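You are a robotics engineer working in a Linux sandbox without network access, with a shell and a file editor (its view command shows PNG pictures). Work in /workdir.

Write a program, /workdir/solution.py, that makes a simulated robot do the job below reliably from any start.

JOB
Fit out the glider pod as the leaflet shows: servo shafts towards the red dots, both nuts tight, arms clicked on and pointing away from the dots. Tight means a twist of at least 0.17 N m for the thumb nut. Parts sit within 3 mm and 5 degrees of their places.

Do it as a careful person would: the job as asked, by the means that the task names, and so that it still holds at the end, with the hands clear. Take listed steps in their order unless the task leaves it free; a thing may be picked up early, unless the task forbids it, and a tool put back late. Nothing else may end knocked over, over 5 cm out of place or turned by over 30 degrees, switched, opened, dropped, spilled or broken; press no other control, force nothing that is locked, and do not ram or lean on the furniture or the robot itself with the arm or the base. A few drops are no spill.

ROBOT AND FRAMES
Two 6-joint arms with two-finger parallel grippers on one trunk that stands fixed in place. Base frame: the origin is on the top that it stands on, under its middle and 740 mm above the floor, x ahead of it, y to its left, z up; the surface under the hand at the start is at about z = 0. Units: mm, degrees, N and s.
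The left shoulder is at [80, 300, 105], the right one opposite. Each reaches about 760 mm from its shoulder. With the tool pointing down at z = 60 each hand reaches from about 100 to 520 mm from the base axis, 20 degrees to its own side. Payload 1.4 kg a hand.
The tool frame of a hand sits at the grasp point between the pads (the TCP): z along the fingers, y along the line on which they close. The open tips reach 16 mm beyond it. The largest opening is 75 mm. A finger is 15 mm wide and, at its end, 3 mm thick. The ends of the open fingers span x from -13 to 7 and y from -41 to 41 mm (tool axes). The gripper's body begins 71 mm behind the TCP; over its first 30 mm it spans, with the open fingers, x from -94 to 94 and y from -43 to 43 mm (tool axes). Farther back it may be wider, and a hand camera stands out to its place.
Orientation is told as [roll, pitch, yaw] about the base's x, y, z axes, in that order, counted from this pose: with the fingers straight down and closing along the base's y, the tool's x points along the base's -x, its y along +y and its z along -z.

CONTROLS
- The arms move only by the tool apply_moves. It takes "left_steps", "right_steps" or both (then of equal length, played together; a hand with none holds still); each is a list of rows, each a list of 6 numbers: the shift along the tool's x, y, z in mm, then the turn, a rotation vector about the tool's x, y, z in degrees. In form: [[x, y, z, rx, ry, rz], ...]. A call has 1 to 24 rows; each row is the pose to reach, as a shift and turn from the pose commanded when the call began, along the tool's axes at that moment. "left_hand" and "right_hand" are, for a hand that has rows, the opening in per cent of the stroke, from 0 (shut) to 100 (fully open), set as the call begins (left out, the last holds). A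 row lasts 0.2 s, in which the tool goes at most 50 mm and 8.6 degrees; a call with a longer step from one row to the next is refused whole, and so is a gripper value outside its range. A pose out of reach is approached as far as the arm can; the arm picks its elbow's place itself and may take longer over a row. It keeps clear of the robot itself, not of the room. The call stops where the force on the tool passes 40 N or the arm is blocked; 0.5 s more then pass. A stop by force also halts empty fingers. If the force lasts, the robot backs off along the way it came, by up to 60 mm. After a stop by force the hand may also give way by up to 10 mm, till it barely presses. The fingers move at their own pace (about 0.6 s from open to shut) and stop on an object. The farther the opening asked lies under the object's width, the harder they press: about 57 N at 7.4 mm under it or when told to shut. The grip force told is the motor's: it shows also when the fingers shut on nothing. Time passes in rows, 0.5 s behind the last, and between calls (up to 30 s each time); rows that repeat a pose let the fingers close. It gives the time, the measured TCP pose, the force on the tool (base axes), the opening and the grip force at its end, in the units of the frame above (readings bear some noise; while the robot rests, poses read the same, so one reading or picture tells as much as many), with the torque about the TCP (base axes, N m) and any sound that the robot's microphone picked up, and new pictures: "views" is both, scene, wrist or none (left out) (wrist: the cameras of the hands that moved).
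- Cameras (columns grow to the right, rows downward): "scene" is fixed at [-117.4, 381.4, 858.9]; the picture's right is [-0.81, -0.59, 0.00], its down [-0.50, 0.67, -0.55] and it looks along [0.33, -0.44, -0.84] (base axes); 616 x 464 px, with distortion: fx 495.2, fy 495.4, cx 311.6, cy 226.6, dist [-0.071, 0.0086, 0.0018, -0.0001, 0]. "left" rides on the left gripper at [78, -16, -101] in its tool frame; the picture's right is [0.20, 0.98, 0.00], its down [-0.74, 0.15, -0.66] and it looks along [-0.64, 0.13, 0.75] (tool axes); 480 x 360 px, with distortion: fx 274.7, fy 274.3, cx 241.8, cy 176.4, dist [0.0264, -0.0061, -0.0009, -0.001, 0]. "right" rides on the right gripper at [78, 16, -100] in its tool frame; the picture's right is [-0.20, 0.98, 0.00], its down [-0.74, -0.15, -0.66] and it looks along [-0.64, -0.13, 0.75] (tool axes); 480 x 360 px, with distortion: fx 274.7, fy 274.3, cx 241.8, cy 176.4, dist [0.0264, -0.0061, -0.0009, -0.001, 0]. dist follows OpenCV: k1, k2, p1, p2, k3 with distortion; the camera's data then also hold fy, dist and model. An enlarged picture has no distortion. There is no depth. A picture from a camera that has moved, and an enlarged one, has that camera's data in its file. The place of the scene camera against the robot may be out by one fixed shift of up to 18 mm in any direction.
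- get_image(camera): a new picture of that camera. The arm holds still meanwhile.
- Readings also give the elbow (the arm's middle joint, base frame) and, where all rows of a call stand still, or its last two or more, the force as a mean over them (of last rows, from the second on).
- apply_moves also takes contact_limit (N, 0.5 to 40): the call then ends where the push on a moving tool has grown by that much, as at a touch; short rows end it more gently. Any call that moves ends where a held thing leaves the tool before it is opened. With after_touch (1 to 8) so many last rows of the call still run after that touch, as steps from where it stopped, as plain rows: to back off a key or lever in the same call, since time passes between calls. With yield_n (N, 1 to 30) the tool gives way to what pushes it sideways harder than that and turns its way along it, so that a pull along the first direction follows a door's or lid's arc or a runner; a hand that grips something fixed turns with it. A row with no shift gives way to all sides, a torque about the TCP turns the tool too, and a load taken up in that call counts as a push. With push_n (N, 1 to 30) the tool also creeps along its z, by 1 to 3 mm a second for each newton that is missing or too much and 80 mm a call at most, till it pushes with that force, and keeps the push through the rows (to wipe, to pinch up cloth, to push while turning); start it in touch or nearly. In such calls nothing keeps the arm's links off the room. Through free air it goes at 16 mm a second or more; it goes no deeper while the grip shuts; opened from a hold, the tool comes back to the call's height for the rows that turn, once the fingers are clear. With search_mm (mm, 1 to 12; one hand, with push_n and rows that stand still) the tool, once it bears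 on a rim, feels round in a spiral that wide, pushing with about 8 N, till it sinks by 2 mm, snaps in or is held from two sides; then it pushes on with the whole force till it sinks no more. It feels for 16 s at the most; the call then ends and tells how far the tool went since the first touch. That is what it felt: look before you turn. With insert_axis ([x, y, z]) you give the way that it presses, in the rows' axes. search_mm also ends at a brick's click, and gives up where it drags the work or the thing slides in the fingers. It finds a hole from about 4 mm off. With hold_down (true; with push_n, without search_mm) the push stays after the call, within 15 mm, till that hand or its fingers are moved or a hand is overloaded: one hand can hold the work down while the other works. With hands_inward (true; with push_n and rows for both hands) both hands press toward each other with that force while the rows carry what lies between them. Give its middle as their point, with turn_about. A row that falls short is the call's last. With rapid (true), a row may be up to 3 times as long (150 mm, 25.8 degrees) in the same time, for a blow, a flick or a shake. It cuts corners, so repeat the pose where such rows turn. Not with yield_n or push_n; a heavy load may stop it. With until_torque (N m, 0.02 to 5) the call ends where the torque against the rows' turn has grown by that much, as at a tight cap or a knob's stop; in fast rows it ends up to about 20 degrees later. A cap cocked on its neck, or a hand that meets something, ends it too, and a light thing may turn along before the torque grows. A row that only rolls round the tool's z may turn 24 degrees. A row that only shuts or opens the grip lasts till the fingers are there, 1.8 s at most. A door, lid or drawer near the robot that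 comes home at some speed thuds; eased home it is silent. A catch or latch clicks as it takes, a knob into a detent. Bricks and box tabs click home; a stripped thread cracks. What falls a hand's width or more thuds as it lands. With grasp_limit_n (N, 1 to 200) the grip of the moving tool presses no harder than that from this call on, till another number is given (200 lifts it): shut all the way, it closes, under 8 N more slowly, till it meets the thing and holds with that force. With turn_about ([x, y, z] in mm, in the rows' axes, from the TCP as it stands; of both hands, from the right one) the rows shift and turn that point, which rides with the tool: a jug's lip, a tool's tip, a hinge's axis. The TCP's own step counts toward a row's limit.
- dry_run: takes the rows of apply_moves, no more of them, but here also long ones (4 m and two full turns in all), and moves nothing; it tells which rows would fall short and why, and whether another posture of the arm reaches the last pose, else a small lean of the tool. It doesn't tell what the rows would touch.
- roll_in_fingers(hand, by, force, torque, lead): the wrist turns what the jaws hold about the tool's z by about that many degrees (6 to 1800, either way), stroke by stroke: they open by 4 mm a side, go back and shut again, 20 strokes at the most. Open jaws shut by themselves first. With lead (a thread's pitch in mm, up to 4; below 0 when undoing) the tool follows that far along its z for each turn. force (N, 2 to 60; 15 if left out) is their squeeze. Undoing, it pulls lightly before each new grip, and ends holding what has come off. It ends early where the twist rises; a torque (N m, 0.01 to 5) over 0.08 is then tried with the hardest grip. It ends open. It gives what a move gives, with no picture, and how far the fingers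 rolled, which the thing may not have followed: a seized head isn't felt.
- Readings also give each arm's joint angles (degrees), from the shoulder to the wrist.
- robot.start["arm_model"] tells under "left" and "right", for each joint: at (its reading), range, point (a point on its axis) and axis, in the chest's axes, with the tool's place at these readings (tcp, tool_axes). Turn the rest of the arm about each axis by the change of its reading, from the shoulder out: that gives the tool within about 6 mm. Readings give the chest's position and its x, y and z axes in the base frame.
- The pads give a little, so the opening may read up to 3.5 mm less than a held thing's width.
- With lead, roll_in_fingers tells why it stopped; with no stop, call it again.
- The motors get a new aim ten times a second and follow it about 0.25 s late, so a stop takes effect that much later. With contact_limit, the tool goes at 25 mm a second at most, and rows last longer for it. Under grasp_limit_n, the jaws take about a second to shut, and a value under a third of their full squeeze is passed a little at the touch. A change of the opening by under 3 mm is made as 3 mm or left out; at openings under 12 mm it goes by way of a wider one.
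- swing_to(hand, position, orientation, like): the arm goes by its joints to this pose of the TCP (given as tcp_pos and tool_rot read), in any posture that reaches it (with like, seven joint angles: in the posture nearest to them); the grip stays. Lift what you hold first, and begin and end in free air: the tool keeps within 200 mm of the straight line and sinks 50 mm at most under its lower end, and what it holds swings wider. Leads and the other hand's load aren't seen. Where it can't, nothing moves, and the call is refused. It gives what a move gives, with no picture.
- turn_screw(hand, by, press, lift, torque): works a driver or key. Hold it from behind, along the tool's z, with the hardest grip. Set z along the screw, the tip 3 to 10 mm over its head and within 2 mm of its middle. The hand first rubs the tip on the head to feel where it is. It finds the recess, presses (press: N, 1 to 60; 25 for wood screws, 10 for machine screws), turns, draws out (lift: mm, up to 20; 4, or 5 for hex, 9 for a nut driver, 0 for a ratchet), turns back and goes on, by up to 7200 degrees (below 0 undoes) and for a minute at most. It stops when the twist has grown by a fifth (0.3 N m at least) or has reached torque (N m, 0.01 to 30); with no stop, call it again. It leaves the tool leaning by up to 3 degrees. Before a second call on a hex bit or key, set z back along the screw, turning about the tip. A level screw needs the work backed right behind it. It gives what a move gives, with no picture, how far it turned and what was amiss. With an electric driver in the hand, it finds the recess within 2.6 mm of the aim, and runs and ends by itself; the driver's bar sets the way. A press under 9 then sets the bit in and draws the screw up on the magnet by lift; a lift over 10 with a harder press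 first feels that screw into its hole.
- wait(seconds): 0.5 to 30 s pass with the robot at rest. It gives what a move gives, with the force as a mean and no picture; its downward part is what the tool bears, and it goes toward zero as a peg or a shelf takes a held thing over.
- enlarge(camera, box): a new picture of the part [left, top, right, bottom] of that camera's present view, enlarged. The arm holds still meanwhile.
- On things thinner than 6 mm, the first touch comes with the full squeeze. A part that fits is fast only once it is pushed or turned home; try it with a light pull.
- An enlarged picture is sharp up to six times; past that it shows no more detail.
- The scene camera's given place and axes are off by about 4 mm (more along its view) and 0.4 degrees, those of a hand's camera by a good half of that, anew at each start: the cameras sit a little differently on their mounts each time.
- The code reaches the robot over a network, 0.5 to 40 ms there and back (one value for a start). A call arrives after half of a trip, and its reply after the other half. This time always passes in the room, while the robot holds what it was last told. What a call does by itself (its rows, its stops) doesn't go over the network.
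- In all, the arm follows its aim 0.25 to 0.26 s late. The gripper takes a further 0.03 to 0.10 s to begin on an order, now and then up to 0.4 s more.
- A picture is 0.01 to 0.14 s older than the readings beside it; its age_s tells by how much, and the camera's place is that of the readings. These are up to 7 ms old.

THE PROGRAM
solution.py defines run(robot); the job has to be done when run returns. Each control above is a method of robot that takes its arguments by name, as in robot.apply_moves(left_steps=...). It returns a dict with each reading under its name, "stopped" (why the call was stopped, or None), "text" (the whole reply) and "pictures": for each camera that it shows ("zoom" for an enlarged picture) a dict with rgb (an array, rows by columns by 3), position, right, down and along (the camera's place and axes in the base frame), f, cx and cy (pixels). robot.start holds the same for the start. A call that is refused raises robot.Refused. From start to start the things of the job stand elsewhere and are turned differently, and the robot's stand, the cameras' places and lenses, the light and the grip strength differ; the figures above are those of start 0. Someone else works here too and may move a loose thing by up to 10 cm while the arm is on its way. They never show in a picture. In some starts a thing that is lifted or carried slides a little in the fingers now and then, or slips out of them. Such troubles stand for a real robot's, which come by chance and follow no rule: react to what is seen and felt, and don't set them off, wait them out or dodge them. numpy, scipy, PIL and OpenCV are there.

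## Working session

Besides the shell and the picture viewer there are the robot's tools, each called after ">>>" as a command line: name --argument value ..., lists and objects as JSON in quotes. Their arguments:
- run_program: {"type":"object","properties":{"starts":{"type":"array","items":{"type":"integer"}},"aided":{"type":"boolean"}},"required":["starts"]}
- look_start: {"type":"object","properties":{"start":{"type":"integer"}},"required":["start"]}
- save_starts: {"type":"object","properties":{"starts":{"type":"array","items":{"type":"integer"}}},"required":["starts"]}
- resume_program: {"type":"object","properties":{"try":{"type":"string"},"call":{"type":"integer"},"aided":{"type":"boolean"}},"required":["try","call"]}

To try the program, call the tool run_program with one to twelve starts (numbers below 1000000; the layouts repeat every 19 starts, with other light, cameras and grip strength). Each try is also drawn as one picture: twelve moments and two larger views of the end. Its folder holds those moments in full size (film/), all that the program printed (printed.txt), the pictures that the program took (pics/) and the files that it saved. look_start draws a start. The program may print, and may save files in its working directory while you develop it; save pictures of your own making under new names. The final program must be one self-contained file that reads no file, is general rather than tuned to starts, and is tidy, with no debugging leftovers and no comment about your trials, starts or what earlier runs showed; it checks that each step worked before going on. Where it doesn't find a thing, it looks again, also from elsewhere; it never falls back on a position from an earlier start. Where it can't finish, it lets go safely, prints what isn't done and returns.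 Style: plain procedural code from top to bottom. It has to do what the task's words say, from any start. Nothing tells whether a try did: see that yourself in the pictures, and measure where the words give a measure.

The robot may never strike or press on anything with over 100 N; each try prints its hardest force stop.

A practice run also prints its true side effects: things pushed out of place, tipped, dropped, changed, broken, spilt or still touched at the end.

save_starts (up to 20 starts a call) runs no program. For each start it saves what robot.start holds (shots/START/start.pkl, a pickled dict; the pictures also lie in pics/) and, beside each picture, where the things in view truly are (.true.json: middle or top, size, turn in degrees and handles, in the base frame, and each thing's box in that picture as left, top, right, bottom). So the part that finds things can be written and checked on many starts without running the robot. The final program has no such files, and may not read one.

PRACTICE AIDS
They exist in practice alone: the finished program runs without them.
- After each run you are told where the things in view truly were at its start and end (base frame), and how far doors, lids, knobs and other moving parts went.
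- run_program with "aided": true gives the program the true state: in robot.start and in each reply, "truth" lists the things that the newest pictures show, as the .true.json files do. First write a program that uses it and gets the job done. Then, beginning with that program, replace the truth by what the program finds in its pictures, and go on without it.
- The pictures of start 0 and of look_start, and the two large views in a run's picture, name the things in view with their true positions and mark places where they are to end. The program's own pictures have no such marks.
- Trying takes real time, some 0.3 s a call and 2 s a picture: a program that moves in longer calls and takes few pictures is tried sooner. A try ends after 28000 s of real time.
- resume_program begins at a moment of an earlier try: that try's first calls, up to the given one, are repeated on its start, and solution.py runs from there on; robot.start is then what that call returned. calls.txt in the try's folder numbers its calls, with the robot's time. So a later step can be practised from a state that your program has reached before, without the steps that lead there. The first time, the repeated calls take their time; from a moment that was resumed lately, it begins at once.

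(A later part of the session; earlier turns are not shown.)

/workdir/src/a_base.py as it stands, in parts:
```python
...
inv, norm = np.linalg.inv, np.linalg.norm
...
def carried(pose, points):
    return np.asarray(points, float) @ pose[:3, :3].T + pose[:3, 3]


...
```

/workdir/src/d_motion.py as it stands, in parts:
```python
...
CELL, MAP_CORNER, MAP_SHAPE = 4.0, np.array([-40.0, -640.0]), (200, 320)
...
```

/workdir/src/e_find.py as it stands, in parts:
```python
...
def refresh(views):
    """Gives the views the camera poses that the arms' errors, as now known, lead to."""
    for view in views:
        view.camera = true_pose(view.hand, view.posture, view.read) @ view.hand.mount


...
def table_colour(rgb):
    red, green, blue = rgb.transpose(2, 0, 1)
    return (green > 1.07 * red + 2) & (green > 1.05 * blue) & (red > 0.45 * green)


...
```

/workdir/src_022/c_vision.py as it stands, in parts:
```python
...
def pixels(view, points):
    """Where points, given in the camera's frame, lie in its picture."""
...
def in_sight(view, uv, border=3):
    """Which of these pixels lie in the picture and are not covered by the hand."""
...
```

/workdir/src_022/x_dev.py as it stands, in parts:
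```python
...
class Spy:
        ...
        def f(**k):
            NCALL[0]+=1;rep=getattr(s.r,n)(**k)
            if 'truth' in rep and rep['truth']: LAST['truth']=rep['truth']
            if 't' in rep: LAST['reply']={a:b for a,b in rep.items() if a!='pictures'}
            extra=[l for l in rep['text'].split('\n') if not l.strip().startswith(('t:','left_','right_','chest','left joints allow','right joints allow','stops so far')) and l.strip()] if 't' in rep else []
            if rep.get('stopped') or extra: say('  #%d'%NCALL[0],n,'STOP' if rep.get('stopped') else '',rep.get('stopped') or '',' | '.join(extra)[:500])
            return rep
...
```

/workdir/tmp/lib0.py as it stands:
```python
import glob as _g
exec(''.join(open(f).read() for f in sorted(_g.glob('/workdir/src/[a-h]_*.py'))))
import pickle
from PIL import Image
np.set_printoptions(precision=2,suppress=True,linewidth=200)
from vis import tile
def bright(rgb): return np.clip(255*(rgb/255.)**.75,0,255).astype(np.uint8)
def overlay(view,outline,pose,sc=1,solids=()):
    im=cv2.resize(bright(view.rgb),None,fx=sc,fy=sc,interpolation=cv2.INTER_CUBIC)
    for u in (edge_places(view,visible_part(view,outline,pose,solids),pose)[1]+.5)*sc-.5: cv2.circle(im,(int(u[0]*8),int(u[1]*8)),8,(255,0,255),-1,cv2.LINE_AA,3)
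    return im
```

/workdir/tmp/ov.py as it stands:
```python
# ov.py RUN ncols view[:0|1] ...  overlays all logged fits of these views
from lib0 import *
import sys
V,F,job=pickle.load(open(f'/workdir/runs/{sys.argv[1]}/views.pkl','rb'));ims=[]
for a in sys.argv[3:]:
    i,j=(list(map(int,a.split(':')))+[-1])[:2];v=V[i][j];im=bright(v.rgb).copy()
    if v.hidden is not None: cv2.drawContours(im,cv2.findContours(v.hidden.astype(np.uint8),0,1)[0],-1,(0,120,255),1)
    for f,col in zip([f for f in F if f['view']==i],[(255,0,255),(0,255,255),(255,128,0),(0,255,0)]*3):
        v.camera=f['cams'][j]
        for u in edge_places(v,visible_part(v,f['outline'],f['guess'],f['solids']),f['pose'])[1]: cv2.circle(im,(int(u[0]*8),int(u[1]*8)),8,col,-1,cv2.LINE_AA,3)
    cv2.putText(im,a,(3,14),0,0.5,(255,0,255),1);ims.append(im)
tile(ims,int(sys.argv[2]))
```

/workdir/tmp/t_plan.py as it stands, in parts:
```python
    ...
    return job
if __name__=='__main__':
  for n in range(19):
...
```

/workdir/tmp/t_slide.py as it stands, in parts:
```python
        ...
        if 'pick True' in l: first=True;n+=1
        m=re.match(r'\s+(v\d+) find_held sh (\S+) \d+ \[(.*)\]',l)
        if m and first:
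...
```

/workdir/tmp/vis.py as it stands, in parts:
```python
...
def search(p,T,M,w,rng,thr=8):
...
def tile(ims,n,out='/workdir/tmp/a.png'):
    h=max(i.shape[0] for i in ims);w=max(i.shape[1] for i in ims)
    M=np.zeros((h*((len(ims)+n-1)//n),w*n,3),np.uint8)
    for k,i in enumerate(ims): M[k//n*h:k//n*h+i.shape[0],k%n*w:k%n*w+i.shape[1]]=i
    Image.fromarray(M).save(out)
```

>>> run_program --starts '[112,116,130,131,133,137]' --aided true

```text
start 112: the program ran to its end; ended at 472 s after 561 calls; force stops 0; side effects: none; picture: runs/024_start112/film.png
truly, at the start (base frame, mm): standard servo middle [256.0, 293.0, 23.0], turned 45.0 degrees; standard servo middle [258.0, 108.0, 23.0], turned 21.0 degrees; standard servo middle [320.0, 121.0, 23.0], turned -161.0 degrees; clamp frame middle [314.0, -85.0, 18.0], turned -90.0 degrees; receiver battery middle [290.0, 211.0, 15.0], turned -170.0 degrees; servo arm middle [286.0, -243.0, 21.0], turned -90.0 degrees; thumb nut middle [121.0, -199.0, 7.0], turned -40.0 degrees; thumb nut middle [129.0, -355.0, 7.0], turned 127.0 degrees; top spar middle [294.0, 343.0, 15.0], turned 0.0 degrees; top spar middle [294.0, 374.0, 15.0], turned 0.0 degrees; trailing edge strip middle [294.0, 405.0, 18.0], turned 0.0 degrees; leading edge strip middle [294.0, 436.0, 20.0], turned 0.0 degrees; slotted spar middle [294.0, 467.0, 19.0], turned 0.0 degrees; slotted spar middle [294.0, 498.0, 19.0], turned 0.0 degrees; glider leaflet middle [527.0, 70.0, 133.0], turned -96.0 degrees
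truly, at the end (base frame, mm): standard servo middle [348.0, 291.0, 10.0], turned -83.0 degrees; standard servo middle [332.0, 120.0, 10.0], turned -76.0 degrees; standard servo middle [295.0, 170.0, 10.0], turned 84.0 degrees; clamp frame middle [315.0, -84.0, 18.0], turned -90.0 degrees; receiver battery middle [304.0, 265.0, 15.0], turned 144.0 degrees; servo arm middle [270.0, -359.0, 5.0], turned -114.0 degrees; servo arm middle [359.0, -247.0, 5.0], turned -82.0 degrees; servo arm middle [334.0, -323.0, 5.0], turned -97.0 degrees; thumb nut middle [121.0, -199.0, 7.0], turned -40.0 degrees; thumb nut middle [129.0, -355.0, 7.0], turned 127.0 degrees; top spar middle [294.0, 374.0, 15.0], turned 0.0 degrees; trailing edge strip middle [294.0, 405.0, 18.0], turned 0.0 degrees; top spar middle [294.0, 343.0, 15.0], turned 0.0 degrees; leading edge strip middle [294.0, 436.0, 20.0], turned 0.0 degrees; slotted spar middle [294.0, 467.0, 19.0], turned 0.0 degrees; slotted spar middle [294.0, 498.0, 19.0], turned 0.0 degrees

start 116: the program ran to its end; ended at 479 s after 474 calls; force stops 0; side effects: none; picture: runs/024_start116/film.png
truly, at the start (base frame, mm): standard servo middle [388.0, 82.0, 23.0], turned 47.0 degrees; standard servo middle [323.0, 241.0, 23.0], turned -85.0 degrees; standard servo middle [341.0, -197.0, 23.0], turned -41.0 degrees; clamp frame middle [414.0, -85.0, 18.0], turned -90.0 degrees; receiver battery middle [511.0, 268.0, 15.0], turned -158.0 degrees; servo arm middle [282.0, -243.0, 21.0], turned -90.0 degrees; servo arm middle [334.0, -243.0, 21.0], turned -90.0 degrees; servo arm middle [386.0, -243.0, 21.0], turned -90.0 degrees; thumb nut middle [191.0, -229.0, 7.0], turned 152.0 degrees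; thumb nut middle [472.0, -175.0, 7.0], turned -85.0 degrees; top spar middle [394.0, 343.0, 15.0], turned 0.0 degrees; top spar middle [394.0, 374.0, 15.0], turned 0.0 degrees; trailing edge strip middle [394.0, 405.0, 18.0], turned 0.0 degrees; leading edge strip middle [394.0, 436.0, 20.0], turned 0.0 degrees; slotted spar middle [394.0, 467.0, 19.0], turned 0.0 degrees; slotted spar middle [394.0, 498.0, 19.0], turned 0.0 degrees
truly, at the end (base frame, mm): standard servo middle [502.0, 74.0, 10.0], turned 57.0 degrees; standard servo middle [315.0, 294.0, 10.0], turned 98.0 degrees; standard servo middle [213.0, -179.0, 10.0], turned -68.0 degrees; clamp frame middle [414.0, -84.0, 18.0], turned -90.0 degrees; receiver battery middle [433.0, 240.0, 15.0], turned 171.0 degrees; servo arm middle [110.0, -248.0, 5.0], turned 120.0 degrees; servo arm middle [342.0, -347.0, 5.0], turned -94.0 degrees; servo arm middle [390.0, -374.0, 5.0], turned -17.0 degrees; thumb nut middle [150.0, -145.0, 7.0], turned 17.0 degrees; thumb nut middle [562.0, -281.0, 12.0], turned -164.0 degrees; top spar middle [394.0, 374.0, 15.0], turned 0.0 degrees; top spar middle [394.0, 343.0, 15.0], turned 0.0 degrees; trailing edge strip middle [394.0, 405.0, 18.0], turned 0.0 degrees; leading edge strip middle [394.0, 436.0, 20.0], turned 0.0 degrees; slotted spar middle [394.0, 467.0, 19.0], turned 0.0 degrees; slotted spar middle [394.0, 498.0, 19.0], turned 0.0 degrees

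start 130: the program ran to its end; ended at 469 s after 499 calls; force stops 0; side effects: none; picture: runs/024_start130/film.png
truly, at the start (base frame, mm): standard servo middle [508.0, 136.0, 23.0], turned -23.0 degrees; standard servo middle [380.0, 176.0, 23.0], turned -162.0 degrees; clamp frame middle [414.0, -135.0, 18.0], turned -90.0 degrees; receiver battery middle [483.0, 239.0, 15.0], turned 20.0 degrees; servo arm middle [282.0, -293.0, 21.0], turned -90.0 degrees; servo arm middle [334.0, -293.0, 21.0], turned -90.0 degrees; servo arm middle [386.0, -293.0, 21.0], turned -90.0 degrees; thumb nut middle [207.0, -399.0, 7.0], turned 122.0 degrees; thumb nut middle [467.0, -303.0, 7.0], turned 161.0 degrees; top spar middle [394.0, 293.0, 15.0], turned 0.0 degrees; top spar middle [394.0, 324.0, 15.0], turned 0.0 degrees; trailing edge strip middle [394.0, 355.0, 18.0], turned 0.0 degrees; leading edge strip middle [394.0, 386.0, 20.0], turned 0.0 degrees; slotted spar middle [394.0, 417.0, 19.0], turned 0.0 degrees; slotted spar middle [394.0, 448.0, 19.0], turned 0.0 degrees; glider leaflet middle [627.0, -156.0, 133.0], turned -85.0 degrees
truly, at the end (base frame, mm): standard servo middle [486.0, 19.0, 23.0], turned -107.0 degrees; standard servo middle [455.0, 71.0, 10.0], turned 47.0 degrees; standard servo middle [410.0, 110.0, 10.0], turned -67.0 degrees; clamp frame middle [481.0, -137.0, 2.0], turned -90.0 degrees; receiver battery middle [555.0, 175.0, 15.0], turned 13.0 degrees; servo arm middle [119.0, -343.0, 5.0], turned -110.0 degrees; servo arm middle [297.0, -389.0, 5.0], turned 59.0 degrees; servo arm middle [328.0, -260.0, 5.0], turned 100.0 degrees; thumb nut middle [266.0, -446.0, 7.0], turned -126.0 degrees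; thumb nut middle [514.0, -366.0, 7.0], turned 142.0 degrees; top spar middle [394.0, 293.0, 15.0], turned 0.0 degrees; top spar middle [394.0, 324.0, 15.0], turned 0.0 degrees; trailing edge strip middle [394.0, 355.0, 18.0], turned 0.0 degrees; leading edge strip middle [394.0, 386.0, 20.0], turned 0.0 degrees; slotted spar middle [394.0, 417.0, 19.0], turned 0.0 degrees; slotted spar middle [394.0, 448.0, 19.0], turned 0.0 degrees

start 131: the program ran to its end; ended at 471 s after 547 calls; force stops 0; side effects: none; picture: runs/024_start131/film.png
truly, at the start (base frame, mm): standard servo middle [256.0, 293.0, 23.0], turned 45.0 degrees; standard servo middle [258.0, 108.0, 23.0], turned 21.0 degrees; standard servo middle [320.0, 121.0, 23.0], turned -161.0 degrees; receiver battery middle [290.0, 211.0, 15.0], turned -170.0 degrees; servo arm middle [182.0, -243.0, 21.0], turned -90.0 degrees; servo arm middle [234.0, -243.0, 21.0], turned -90.0 degrees; thumb nut middle [121.0, -199.0, 7.0], turned -40.0 degrees; thumb nut middle [129.0, -355.0, 7.0], turned 127.0 degrees; top spar middle [294.0, 343.0, 15.0], turned 0.0 degrees; top spar middle [294.0, 374.0, 15.0], turned 0.0 degrees; trailing edge strip middle [294.0, 405.0, 18.0], turned 0.0 degrees; leading edge strip middle [294.0, 436.0, 20.0], turned 0.0 degrees; slotted spar middle [294.0, 467.0, 19.0], turned 0.0 degrees; slotted spar middle [294.0, 498.0, 19.0], turned 0.0 degrees; glider leaflet middle [527.0, 70.0, 133.0], turned -96.0 degrees
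truly, at the end (base frame, mm): standard servo middle [358.0, 264.0, 10.0], turned -28.0 degrees; standard servo middle [312.0, 100.0, 10.0], turned 141.0 degrees; standard servo middle [368.0, 213.0, 10.0], turned 124.0 degrees; receiver battery middle [293.0, 212.0, 15.0], turned 169.0 degrees; servo arm middle [241.0, -403.0, 5.0], turned -91.0 degrees; servo arm middle [359.0, -245.0, 5.0], turned -81.0 degrees; servo arm middle [365.0, -235.0, 7.0], turned -61.0 degrees; top spar middle [294.0, 374.0, 15.0], turned 0.0 degrees; trailing edge strip middle [294.0, 405.0, 18.0], turned 0.0 degrees; top spar middle [293.0, 343.0, 15.0], turned 0.0 degrees; leading edge strip middle [294.0, 436.0, 20.0], turned 0.0 degrees; slotted spar middle [294.0, 467.0, 19.0], turned 0.0 degrees; slotted spar middle [294.0, 498.0, 19.0], turned 0.0 degrees; glider leaflet middle [527.0, 70.0, 133.0], turned -96.0 degrees

start 133: the program ran to its end; ended at 478 s after 616 calls; force stops 0; side effects: none; picture: runs/024_start133/film.png
truly, at the start (base frame, mm): standard servo middle [398.0, -132.0, 23.0], turned -71.0 degrees; standard servo middle [329.0, 180.0, 23.0], turned -80.0 degrees; clamp frame middle [314.0, -85.0, 18.0], turned -90.0 degrees; receiver battery middle [245.0, 281.0, 15.0], turned -135.0 degrees; servo arm middle [182.0, -243.0, 21.0], turned -90.0 degrees; servo arm middle [234.0, -243.0, 21.0], turned -90.0 degrees; servo arm middle [286.0, -243.0, 21.0], turned -90.0 degrees; thumb nut middle [404.0, -300.0, 7.0], turned 134.0 degrees; thumb nut middle [226.0, -365.0, 7.0], turned -72.0 degrees; top spar middle [294.0, 343.0, 15.0], turned 0.0 degrees; top spar middle [294.0, 374.0, 15.0], turned 0.0 degrees; trailing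 edge strip middle [294.0, 405.0, 18.0], turned 0.0 degrees; leading edge strip middle [294.0, 436.0, 20.0], turned 0.0 degrees; slotted spar middle [294.0, 467.0, 19.0], turned 0.0 degrees; slotted spar middle [294.0, 498.0, 19.0], turned 0.0 degrees; glider leaflet middle [543.0, -30.0, 133.0], turned -90.0 degrees
truly, at the end (base frame, mm): standard servo middle [348.0, 251.0, 10.0], turned 85.0 degrees; standard servo middle [402.0, 191.0, 10.0], turned -120.0 degrees; clamp frame middle [314.0, -85.0, 18.0], turned -90.0 degrees; receiver battery middle [224.0, 211.0, 15.0], turned 131.0 degrees; servo arm middle [361.0, -361.0, 5.0], turned -104.0 degrees; servo arm middle [132.0, -280.0, 5.0], turned 49.0 degrees; thumb nut middle [361.0, -337.0, 7.0], turned -141.0 degrees; thumb nut middle [252.0, -434.0, 7.0], turned 106.0 degrees; top spar middle [294.0, 374.0, 15.0], turned 0.0 degrees; trailing edge strip middle [294.0, 405.0, 18.0], turned 0.0 degrees; top spar middle [294.0, 343.0, 15.0], turned 0.0 degrees; leading edge strip middle [294.0, 436.0, 20.0], turned 0.0 degrees; slotted spar middle [294.0, 467.0, 19.0], turned 0.0 degrees; slotted spar middle [294.0, 498.0, 19.0], turned 0.0 degrees

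start 137: the program crashed; ended at 459 s after 454 calls; force stops 0; side effects: none; picture: runs/024_start137/film.png
truly, at the start (base frame, mm): standard servo middle [403.0, -26.0, 23.0], turned 162.0 degrees; standard servo middle [346.0, 158.0, 23.0], turned -53.0 degrees; standard servo middle [477.0, 23.0, 23.0], turned -149.0 degrees; clamp frame middle [414.0, -185.0, 18.0], turned -90.0 degrees; receiver battery middle [487.0, 98.0, 15.0], turned 79.0 degrees; servo arm middle [282.0, -343.0, 21.0], turned -90.0 degrees; servo arm middle [334.0, -343.0, 21.0], turned -90.0 degrees; servo arm middle [386.0, -343.0, 21.0], turned -90.0 degrees; thumb nut middle [466.0, -384.0, 7.0], turned 119.0 degrees; thumb nut middle [221.0, -276.0, 7.0], turned 153.0 degrees; trailing edge strip middle [394.0, 305.0, 18.0], turned 0.0 degrees; top spar middle [394.0, 274.0, 15.0], turned 0.0 degrees; leading edge strip middle [394.0, 336.0, 20.0], turned 0.0 degrees; top spar middle [394.0, 243.0, 15.0], turned 0.0 degrees; slotted spar middle [394.0, 367.0, 19.0], turned 0.0 degrees; slotted spar middle [394.0, 398.0, 19.0], turned 0.0 degrees
truly, at the end (base frame, mm): standard servo middle [368.0, 63.0, 10.0], turned -119.0 degrees; standard servo middle [497.0, 209.0, 10.0], turned -25.0 degrees; standard servo middle [383.0, 6.0, 10.0], turned -31.0 degrees; clamp frame middle [498.0, -181.0, 2.0], turned -90.0 degrees; receiver battery middle [487.0, 98.0, 15.0], turned 79.0 degrees; servo arm middle [114.0, -407.0, 5.0], turned -102.0 degrees; servo arm middle [216.0, -423.0, 5.0], turned -137.0 degrees; servo arm middle [205.0, -349.0, 3.0], turned -11.0 degrees; thumb nut middle [179.0, -381.0, 7.0], turned 118.0 degrees; thumb nut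 middle [186.0, -117.0, 7.0], turned 119.0 degrees; slotted spar middle [394.0, 367.0, 19.0], turned 0.0 degrees; leading edge strip middle [394.0, 336.0, 20.0], turned 0.0 degrees; top spar middle [394.0, 243.0, 15.0], turned 0.0 degrees
Traceback (most recent call last):
  File "solution.py", line 1471, in run
    if travel(job,hand,lifted(hand,tool,70),75):
       ~~~~~~^^^^^^^^^^^^^^^^^^^^^^^^^^^^^^^^^^
  File "solution.py", line 638, in travel
    up, onward = route(job, hand, end)
                 ~~~~~^^^^^^^^^^^^^^^^
  File "solution.py", line 630, in route
    raise Unfinished("the %s arm finds no way" % hand.name)
<run_path>.Unfinished: the right arm finds no way
```

```bash
cd /workdir && for s in 112 116 130 131 133 137; do echo == $s; grep -E "DROP|  T v|no(way|place)|pick False" runs/024_start$s/log.txt | awk '/DROP/{p=1;printf "\n%s %s %s",$2,$3,$4;next} /T v/{if(p){sub(/standard |receiver |thumb |clamp |servo arm/,"");printf " ->%s",$0};p=0;next} {printf "\n%s",substr($0,1,30)}' | cut -c1-150; echo; done
```

```text
== 112

servo 55 -31.81 ->  T v39 servo [258.0, 108.0, 23.0] 21.00 0 [20.0, 54.0, 46.0] [0.0, 46.0]
servo 55 36.43 ->  T v44 servo [339.0, 279.0, 10.0] -86.00 90 [20.0, 54.0, 46.0] [0.0, 20.0]
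servo 55 -32.52 ->  T v49 servo [332.0, 120.0, 10.0] -76.00 90 [20.0, 54.0, 46.0] [0.0, 20.0]
noplace frame
  #326 pick False  F [ 0.1 -0.
  #402 pick False  F [0.1 1.  
arm 16 0 ->  T v68  [359.0, -247.0, 5.0] -82.00 0 [12.0, 33.0, 10.0] [0.0, 10.0]
arm 55 55.80 ->  T v74  [359.0, -247.0, 5.0] -82.00 0 [12.0, 33.0, 10.0] [0.0, 10.0]
arm 55 52.14 ->  T v79  [270.0, -359.0, 5.0] -114.00 90 [12.0, 33.0, 10.0] [-4.0, 13.0]
battery 55 47.86 ->  T v84 battery [304.0, 265.0, 15.0] 144.00 180 [52.0, 29.0, 29.0] [0.0, 29.0]

== 116

servo 55 34.53 ->  T v39 servo [213.0, -179.0, 10.0] -68.00 90 [20.0, 54.0, 46.0] [0.0, 20.0]
servo 55 42.49 ->  T v44 servo [315.0, 294.0, 10.0] 98.00 90 [20.0, 54.0, 46.0] [0.0, 20.0]
servo 55 48.92 ->  T v49 servo [502.0, 74.0, 10.0] 57.00 90 [20.0, 54.0, 46.0] [0.0, 20.0]
noplace frame
nut 16 0 ->  T v59 nut [150.0, -145.0, 7.0] 17.00 0 [25.0, 24.0, 13.0] [0.0, 13.0]
nut 55 43.91
arm 16 0 ->  T v70  [342.0, -347.0, 5.0] -94.00 0 [12.0, 33.0, 10.0] [0.0, 10.0]
arm 55 48.25 ->  T v75  [342.0, -347.0, 5.0] -94.00 0 [12.0, 33.0, 10.0] [0.0, 10.0]
arm 55 -30.54 ->  T v80  [111.0, -253.0, 6.0] 119.00 140 [12.0, 33.0, 10.0] [-2.0, 15.0]
battery 55 39.96 ->  T v85 battery [433.0, 240.0, 15.0] 171.00 0 [52.0, 29.0, 29.0] [0.0, 29.0]

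== 130

servo 55 34.47 ->  T v40 servo [508.0, 136.0, 23.0] -23.00 0 [20.0, 54.0, 46.0] [0.0, 46.0]
servo 55 -40.22 ->  T v45 servo [420.0, 111.0, 10.0] 54.00 90 [20.0, 54.0, 46.0] [0.0, 20.0]
servo 55 48.65
frame 16 0 ->  T v56 frame [481.0, -137.0, 2.0] -90.00 0 [202.0, 56.0, 4.0] [0.0, 4.0]
nut 16 0 ->  T v61 nut [266.0, -446.0, 7.0] -126.00 0 [25.0, 24.0, 13.0] [0.0, 13.0]
nut 55 -49.17 ->  T v66 nut [514.0, -366.0, 7.0] 142.00 0 [25.0, 24.0, 13.0] [0.0, 13.0]
arm 16 0 ->  T v72  [328.0, -260.0, 5.0] 100.00 179 [12.0, 33.0, 10.0] [0.0, 10.0]
arm 55 33.47 ->  T v78  [297.0, -389.0, 5.0] 59.00 90 [12.0, 33.0, 10.0] [-4.0, 13.0]
arm 55 -36.01
  #499 pick False  F [-2.  -0.

== 131

servo 55 58.24 ->  T v39 servo [366.0, 217.0, 10.0] 122.00 90 [20.0, 54.0, 46.0] [0.0, 20.0]
servo 55 47.19
servo 55 37.97 ->  T v49 servo [312.0, 100.0, 10.0] 141.00 90 [20.0, 54.0, 46.0] [0.0, 20.0]
noplace frame
  #321 pick False  F [-0.1  0.
  #389 pick False  F [0.1 0.5 
arm 16 0 ->  T v67  [359.0, -246.0, 5.0] -80.00 0 [12.0, 33.0, 10.0] [0.0, 10.0]
arm 55 46.01 ->  T v73  [359.0, -245.0, 5.0] -81.00 0 [12.0, 33.0, 10.0] [0.0, 10.0]
arm 55 -43.82 ->  T v78  [241.0, -403.0, 5.0] -91.00 179 [12.0, 33.0, 10.0] [0.0, 10.0]
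battery 55 44.08 ->  T v83 battery [293.0, 212.0, 15.0] 169.00 0 [52.0, 29.0, 29.0] [0.0, 29.0]

== 133

servo 55 46.69 ->  T v40 servo [348.0, 251.0, 10.0] 85.00 90 [20.0, 54.0, 46.0] [0.0, 20.0]
servo 55 38.73 ->  T v45 servo [402.0, 191.0, 10.0] -120.00 90 [20.0, 54.0, 46.0] [0.0, 20.0]
servo 55 39.59 ->  T v50 servo [440.0, -69.0, 19.0] 3.00 146 [20.0, 54.0, 46.0] [-8.0, 46.0]
noplace frame
nut 16 0 ->  T v61 nut [361.0, -337.0, 7.0] -141.00 0 [25.0, 24.0, 13.0] [0.0, 13.0]
nut 55 -30.58 ->  T v66 nut [252.0, -434.0, 7.0] 106.00 180 [25.0, 24.0, 13.0] [0.0, 13.0]
arm 16 0 ->  T v72  [368.0, -205.0, 5.0] -73.00 0 [12.0, 33.0, 10.0] [0.0, 10.0]
arm 55 38.37
arm 55 -49.77 ->  T v82  [361.0, -361.0, 5.0] -104.00 179 [12.0, 33.0, 10.0] [0.0, 10.0]
battery 55 43.34

== 137

servo 55 -49.94
servo 55 46.70 ->  T v44 servo [368.0, 63.0, 10.0] -155.00 90 [20.0, 54.0, 46.0] [0.0, 20.0]
servo 55 -34.16
frame 16 0 ->  T v55 frame [498.0, -181.0, 2.0] -90.00 0 [202.0, 56.0, 4.0] [0.0, 4.0]
nut 16 0 ->  T v60 nut [179.0, -381.0, 7.0] 118.00 0 [25.0, 24.0, 13.0] [0.0, 13.0]
nut 55 -52.42 ->  T v65 nut [186.0, -117.0, 7.0] 119.00 180 [25.0, 24.0, 13.0] [0.0, 13.0]
arm 16 0 ->  T v71  [205.0, -349.0, 3.0] -11.00 16 [12.0, 33.0, 10.0] [-6.0, 12.0]
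arm 55 -45.20 ->  T v76  [216.0, -423.0, 5.0] -137.00 179 [12.0, 33.0, 10.0] [0.0, 10.0]
arm 55 -55.13
```

```bash
cd /workdir && grep -A16 "WAY #[0-9]* nut" runs/024_start112/log.txt | cut -c1-250 | head -40; tail -8 runs/024_start137/log.txt | cut -c1-250; tail -8 runs/024_start130/log.txt | cut -c1-200
```

```text
WAY #307 nut left 24 0 False [ 123.08 -198.7     1.08]
  #311 apply_moves   left hand out of reach, approached as far as the arm can: row 21 (row 21: the arm would meet the other arm; short by 7.0 mm and 1.0 degrees)
    v57 find_again sh 0.59 52 [ 2.42 -0.89  6.28 -0.    0.   -0.01]
    v57 find_again sh 0.57 50 [ 2.42 -0.94  6.38 -0.    0.   -0.01]
  #315 apply_moves   left hand out of reach, approached as far as the arm can: row 1 (row 1: the arm would meet the other arm; short by 23.0 mm and 3.0 degrees)
    v58 find_again sh 0.57 50 [ 0.01  0.    0.17 -0.    0.   -0.  ]
    v58 find_again sh 0.58 51 [ 0.02 -0.15  0.49 -0.    0.   -0.  ]
  #319 apply_moves   left hand out of reach, approached as far as the arm can: row 1 (row 1: the arm would meet the other arm; short by 23.0 mm and 3.0 degrees)
    v59 find_again sh 0.57 50 [-0.05  0.07 -0.26 -0.    0.    0.  ]
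    v59 find_again sh 0.58 51 [-0.05  0.06 -0.24 -0.    0.    0.  ]
  #323 apply_moves   left hand out of reach, approached as far as the arm can: row 1 (row 1: the arm would meet the other arm; short by 24.0 mm and 3.0 degrees)
    v60 find_again sh 0.57 50 [-0.04 -0.23  0.4  -0.   -0.   -0.  ]
    v60 find_again sh 0.57 50 [-0.03 -0.22  0.38 -0.   -0.   -0.  ]
  #326 pick False  F [ 0.1 -0.9  0. ] M [-0.01  0.02  0.05] w 44.10 0.10 t 323.50
WAY #383 nut right 24 0 False [ 123.27 -196.06    8.  ]
    v61 find_again sh 0.73 64 [-3.36 -0.57 -1.42 -0.   -0.    0.  ]
    v61 find_again sh 0.73 64 [-3.37 -0.57 -1.39 -0.   -0.    0.  ]
    v61 find_again sh 0.70 32 [ 0.23  0.3  -1.44 -0.    0.    0.  ]
  #391 apply_moves   right hand out of reach, approached as far as the arm can: row 3 (row 3: the arm would meet the robot's body; short by 12.0 mm and 0.0 degrees)
    v62 find_again sh 0.81 71 [ 0.34 -0.07 -2.77 -0.    0.    0.  ]
    v62 find_again sh 0.81 71 [ 0.33 -0.07 -2.76 -0.    0.    0.  ]
    v62 find_again sh 0.76 44 [-1.16 -0.21  2.54  0.    0.   -0.  ]
  #395 apply_moves   right hand out of reach, approached as far as the arm can: row 1 (row 1: the arm would meet the robot's body; short by 16.0 mm and 1.0 degrees)
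    v63 find_again sh 0.84 74 [ 0.03  0.18 -0.09 -0.    0.    0.  ]
    v63 find_again sh 0.84 74 [ 0.07  0.19 -0.16 -0.    0.    0.  ]
    v63 find_again sh 0.81 50 [-0.87 -0.04  1.87  0.    0.   -0.  ]
  #399 apply_moves   right hand out of reach, approached as far as the arm can: row 1 (row 1: the arm would meet the robot's body; short by 15.0 mm and 1.0 degrees)
    v64 find_again sh 0.83 73 [ 0.04 -0.03 -0.04 -0.    0.   -0.  ]
    v64 find_again sh 0.83 73 [ 0.09 -0.01 -0.15 -0.    0.   -0.  ]
    v64 find_again sh 0.79 49 [-0.93 -0.12  2.02  0.    0.   -0.  ]
  #402 pick False  F [0.1 1.  1.1] M [-0.03  0.07 -0.01] w 43.90 0.10 t 352.40
    v79 find_again sh 0.92 92 [ 0.07 -0.44 -1.35  0.    0.   -0.19]
    v79 find_again sh 0.92 92 [ 0.07 -0.44 -1.35  0.    0.   -0.17]
    v79 find_again sh 0.90 61 [0.07 0.07 0.05 0.   0.   0.  ]
    v79 find_again sh 0.90 61 [ 0.09  0.03  0.01  0.    0.   -0.12]
    shut dz -1.36 [-0.47 -0.62  1.57] 11.20
    v80 find_held sh 0.84 84 [ 0.66 -0.21  0.   -0.    0.    0.63]
  #452 pick True  F [-0.1 -0.4 -0.8] M [ 0.02 -0.04  0.01] w 11.20 51.80 t 453.60
DROP arm 55 -55.13 [ 135. -405.    0.] -16.19
DROP arm 55 -36.01 [ 195. -300.    0.] -5.41
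WAY #491 battery left 29 0 True [481.83 262.32   1.32]
    v85 find_again sh 1.00 96 [-0.28 -0.31 -0.53 -0.   -0.   -0.23]
    v85 find_again sh 1.00 96 [-0.29 -0.31 -0.52 -0.   -0.   -0.23]
    v85 find_again sh 1.00 96 [ 0.21  0.15 -0.34 -0.   -0.    0.11]
    v86 find_again sh 0.00 0 [0. 0. 0. 0. 0. 0.]
    v86 find_again sh 0.00 0 [0. 0. 0. 0. 0. 0.]
  #499 pick False  F [-2.  -0.2 -0.2] M [0.   0.01 0.  ] w 49.00 0.00 t 468.90
```

```bash
cd /workdir/tmp && export OMP_NUM_THREADS=1 && python ov.py 024_start112 3 57:1 61:1 62:1 && cp a.png b.png && python ov.py 024_start130 3 85:1 86:0 86:1 && python -c "
from PIL import Image
a=Image.open('b.png');b=Image.open('a.png');m=Image.new('RGB',(max(a.width,b.width),a.height+b.height));m.paste(a,(0,0));m.paste(b,(0,a.height));m.save('a.png');print(m.size)"
```

```text
(1440, 718)
```

View /workdir/tmp/a.png

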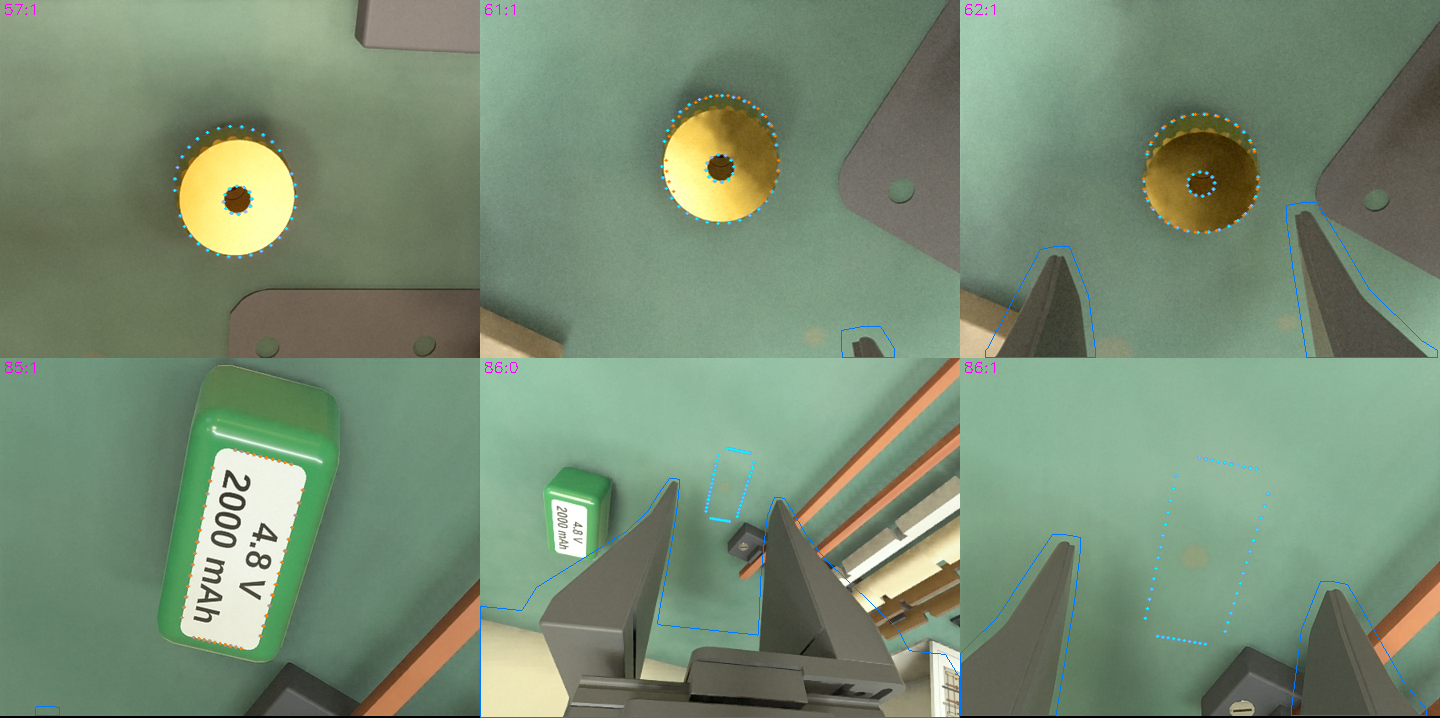

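```bash
cd /workdir/tmp && cat > drops.py <<'E'
from lib0 import *
import re,json
def drops():
    out=[]
    for s in (112,116,130,131,133,137):
        V,F,job=pickle.load(open(f'/workdir/runs/024_start{s}/views.pkl','rb'));kind=None;last=0
        for l in open(f'/workdir/runs/024_start{s}/log.txt'):
            m=re.search(r' v(\d+) find_held',l)
            if m: last=int(m[1])
            if l.startswith('DROP'):
                kind=l.split()[1];place=np.array(re.search(r'\[(.*)\]',l)[1].split(),float);cur=dict(s=s,kind=kind,place=place,job=job,views=V[last+1:last+3],i=last+1,T=[]);out.append(cur)
            m=re.match(r'  T v(\d+) (.*?) (\[.*?\]) (\S+) (\S+)',l)
            if m: cur['T'].append((json.loads(m[3]),float(m[4]),float(m[5])))
    return out
if __name__=='__main__':
    ims=[]
    for d in drops():
        if not d['views'] or d['kind']=='frame': continue
        v=d['views'][0][1];rgb=cv2.GaussianBlur(v.rgb.astype(np.float32),(0,0),1)
        ch=rgb/(rgb.sum(2,keepdims=True)+1);tc=np.median(ch[table_colour(rgb)],0)
        m=(norm(ch-tc,axis=2)>0.055).astype(np.uint8)
        im=bright(v.rgb).copy();cv2.drawContours(im,cv2.findContours(m,1,1)[0],-1,(255,0,255),1)
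        cv2.putText(im,'%d v%d'%(d['s'],d['i']),(3,24),0,0.9,(255,255,0),2)
        ims.append(cv2.resize(im,(240,180),interpolation=cv2.INTER_AREA))
    tile(ims[:42],7)
E
OMP_NUM_THREADS=1 python drops.py
```

```text
(no output)
```

View /workdir/tmp/a.png

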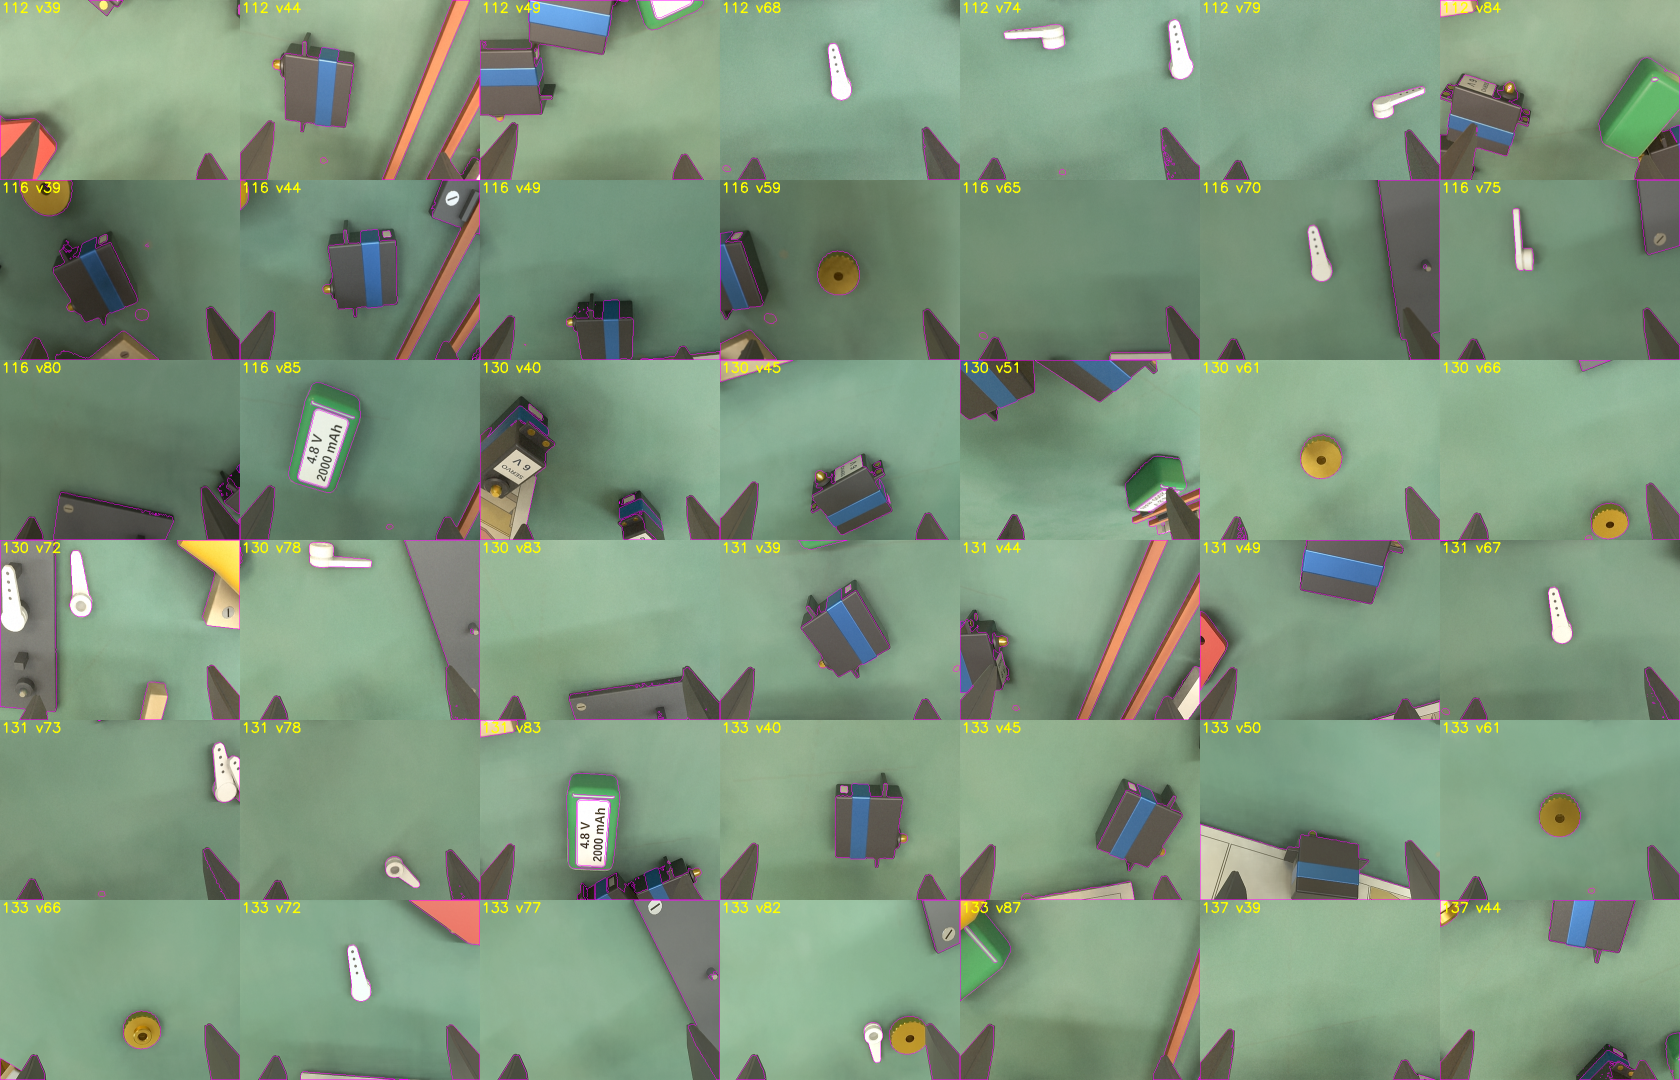

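```bash
cd /workdir
cd tmp && cat > t_carve.py <<'E'
from lib0 import *
import sys,glob,time
LEVELS=np.arange(0,90,10)
def carve(views):
    cells=np.indices(MAP_SHAPE).transpose(1,2,0)*CELL+MAP_CORNER
    seen=np.zeros((len(LEVELS),*MAP_SHAPE),bool);thr=seen.copy()
    for view in views:
        table=cv2.erode(table_colour(cv2.GaussianBlur(view.rgb,(0,0),1.0)).astype(np.uint8),np.ones((7,7),np.uint8))
        for k,z in enumerate(LEVELS):
            p=carried(inv(view.camera),np.dstack([cells,np.full(MAP_SHAPE,z)]))
            uv=pixels(view,p).astype(np.float32)
            shown=(p[...,2]>50)&(norm(p,axis=2)<600)&in_sight(view,uv)
            seen[k]|=shown;thr[k]|=shown&(cv2.remap(table,uv,None,cv2.INTER_NEAREST)>0)
    occ=seen&~thr
    h=(occ*(LEVELS+5)[:,None,None]).max(0).astype(float);h[~seen[0]]=85
    return h
ims=[]
for r in sys.argv[1:]:
    V,F,_=pickle.load(open(f'/workdir/runs/{r}/views.pkl','rb'))
    job,_=pickle.load(open(sorted(glob.glob(f'/workdir/runs/{r}/ck_*.pkl'),key=lambda s:int(s.split('_')[-1][:-4]))[0],'rb'))
    n=min(f['view'] for f in F if f['who']=='find_again')
    views=[v[0] for v in V[:n] if len(v)==1]
    for v in views: v.hand=job.hands[v.hand=='right'];v.rgb=v.rgb.astype(np.float32)
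    refresh(views);t=time.time();h=carve(views);print(len(views),time.time()-t)
    im=cv2.applyColorMap((h*3).astype(np.uint8),cv2.COLORMAP_TURBO)[...,::-1][:170,30:290][::-1,::-1]
    ims.append(cv2.resize(im,None,fx=3,fy=3,interpolation=0))
tile(ims,2)
E
OMP_NUM_THREADS=1 python t_carve.py 024_start112 024_start116 024_start130 024_start133
```

```text
30 0.908761739730835
30 0.9154088497161865
30 0.9697816371917725
30 0.9388434886932373
```

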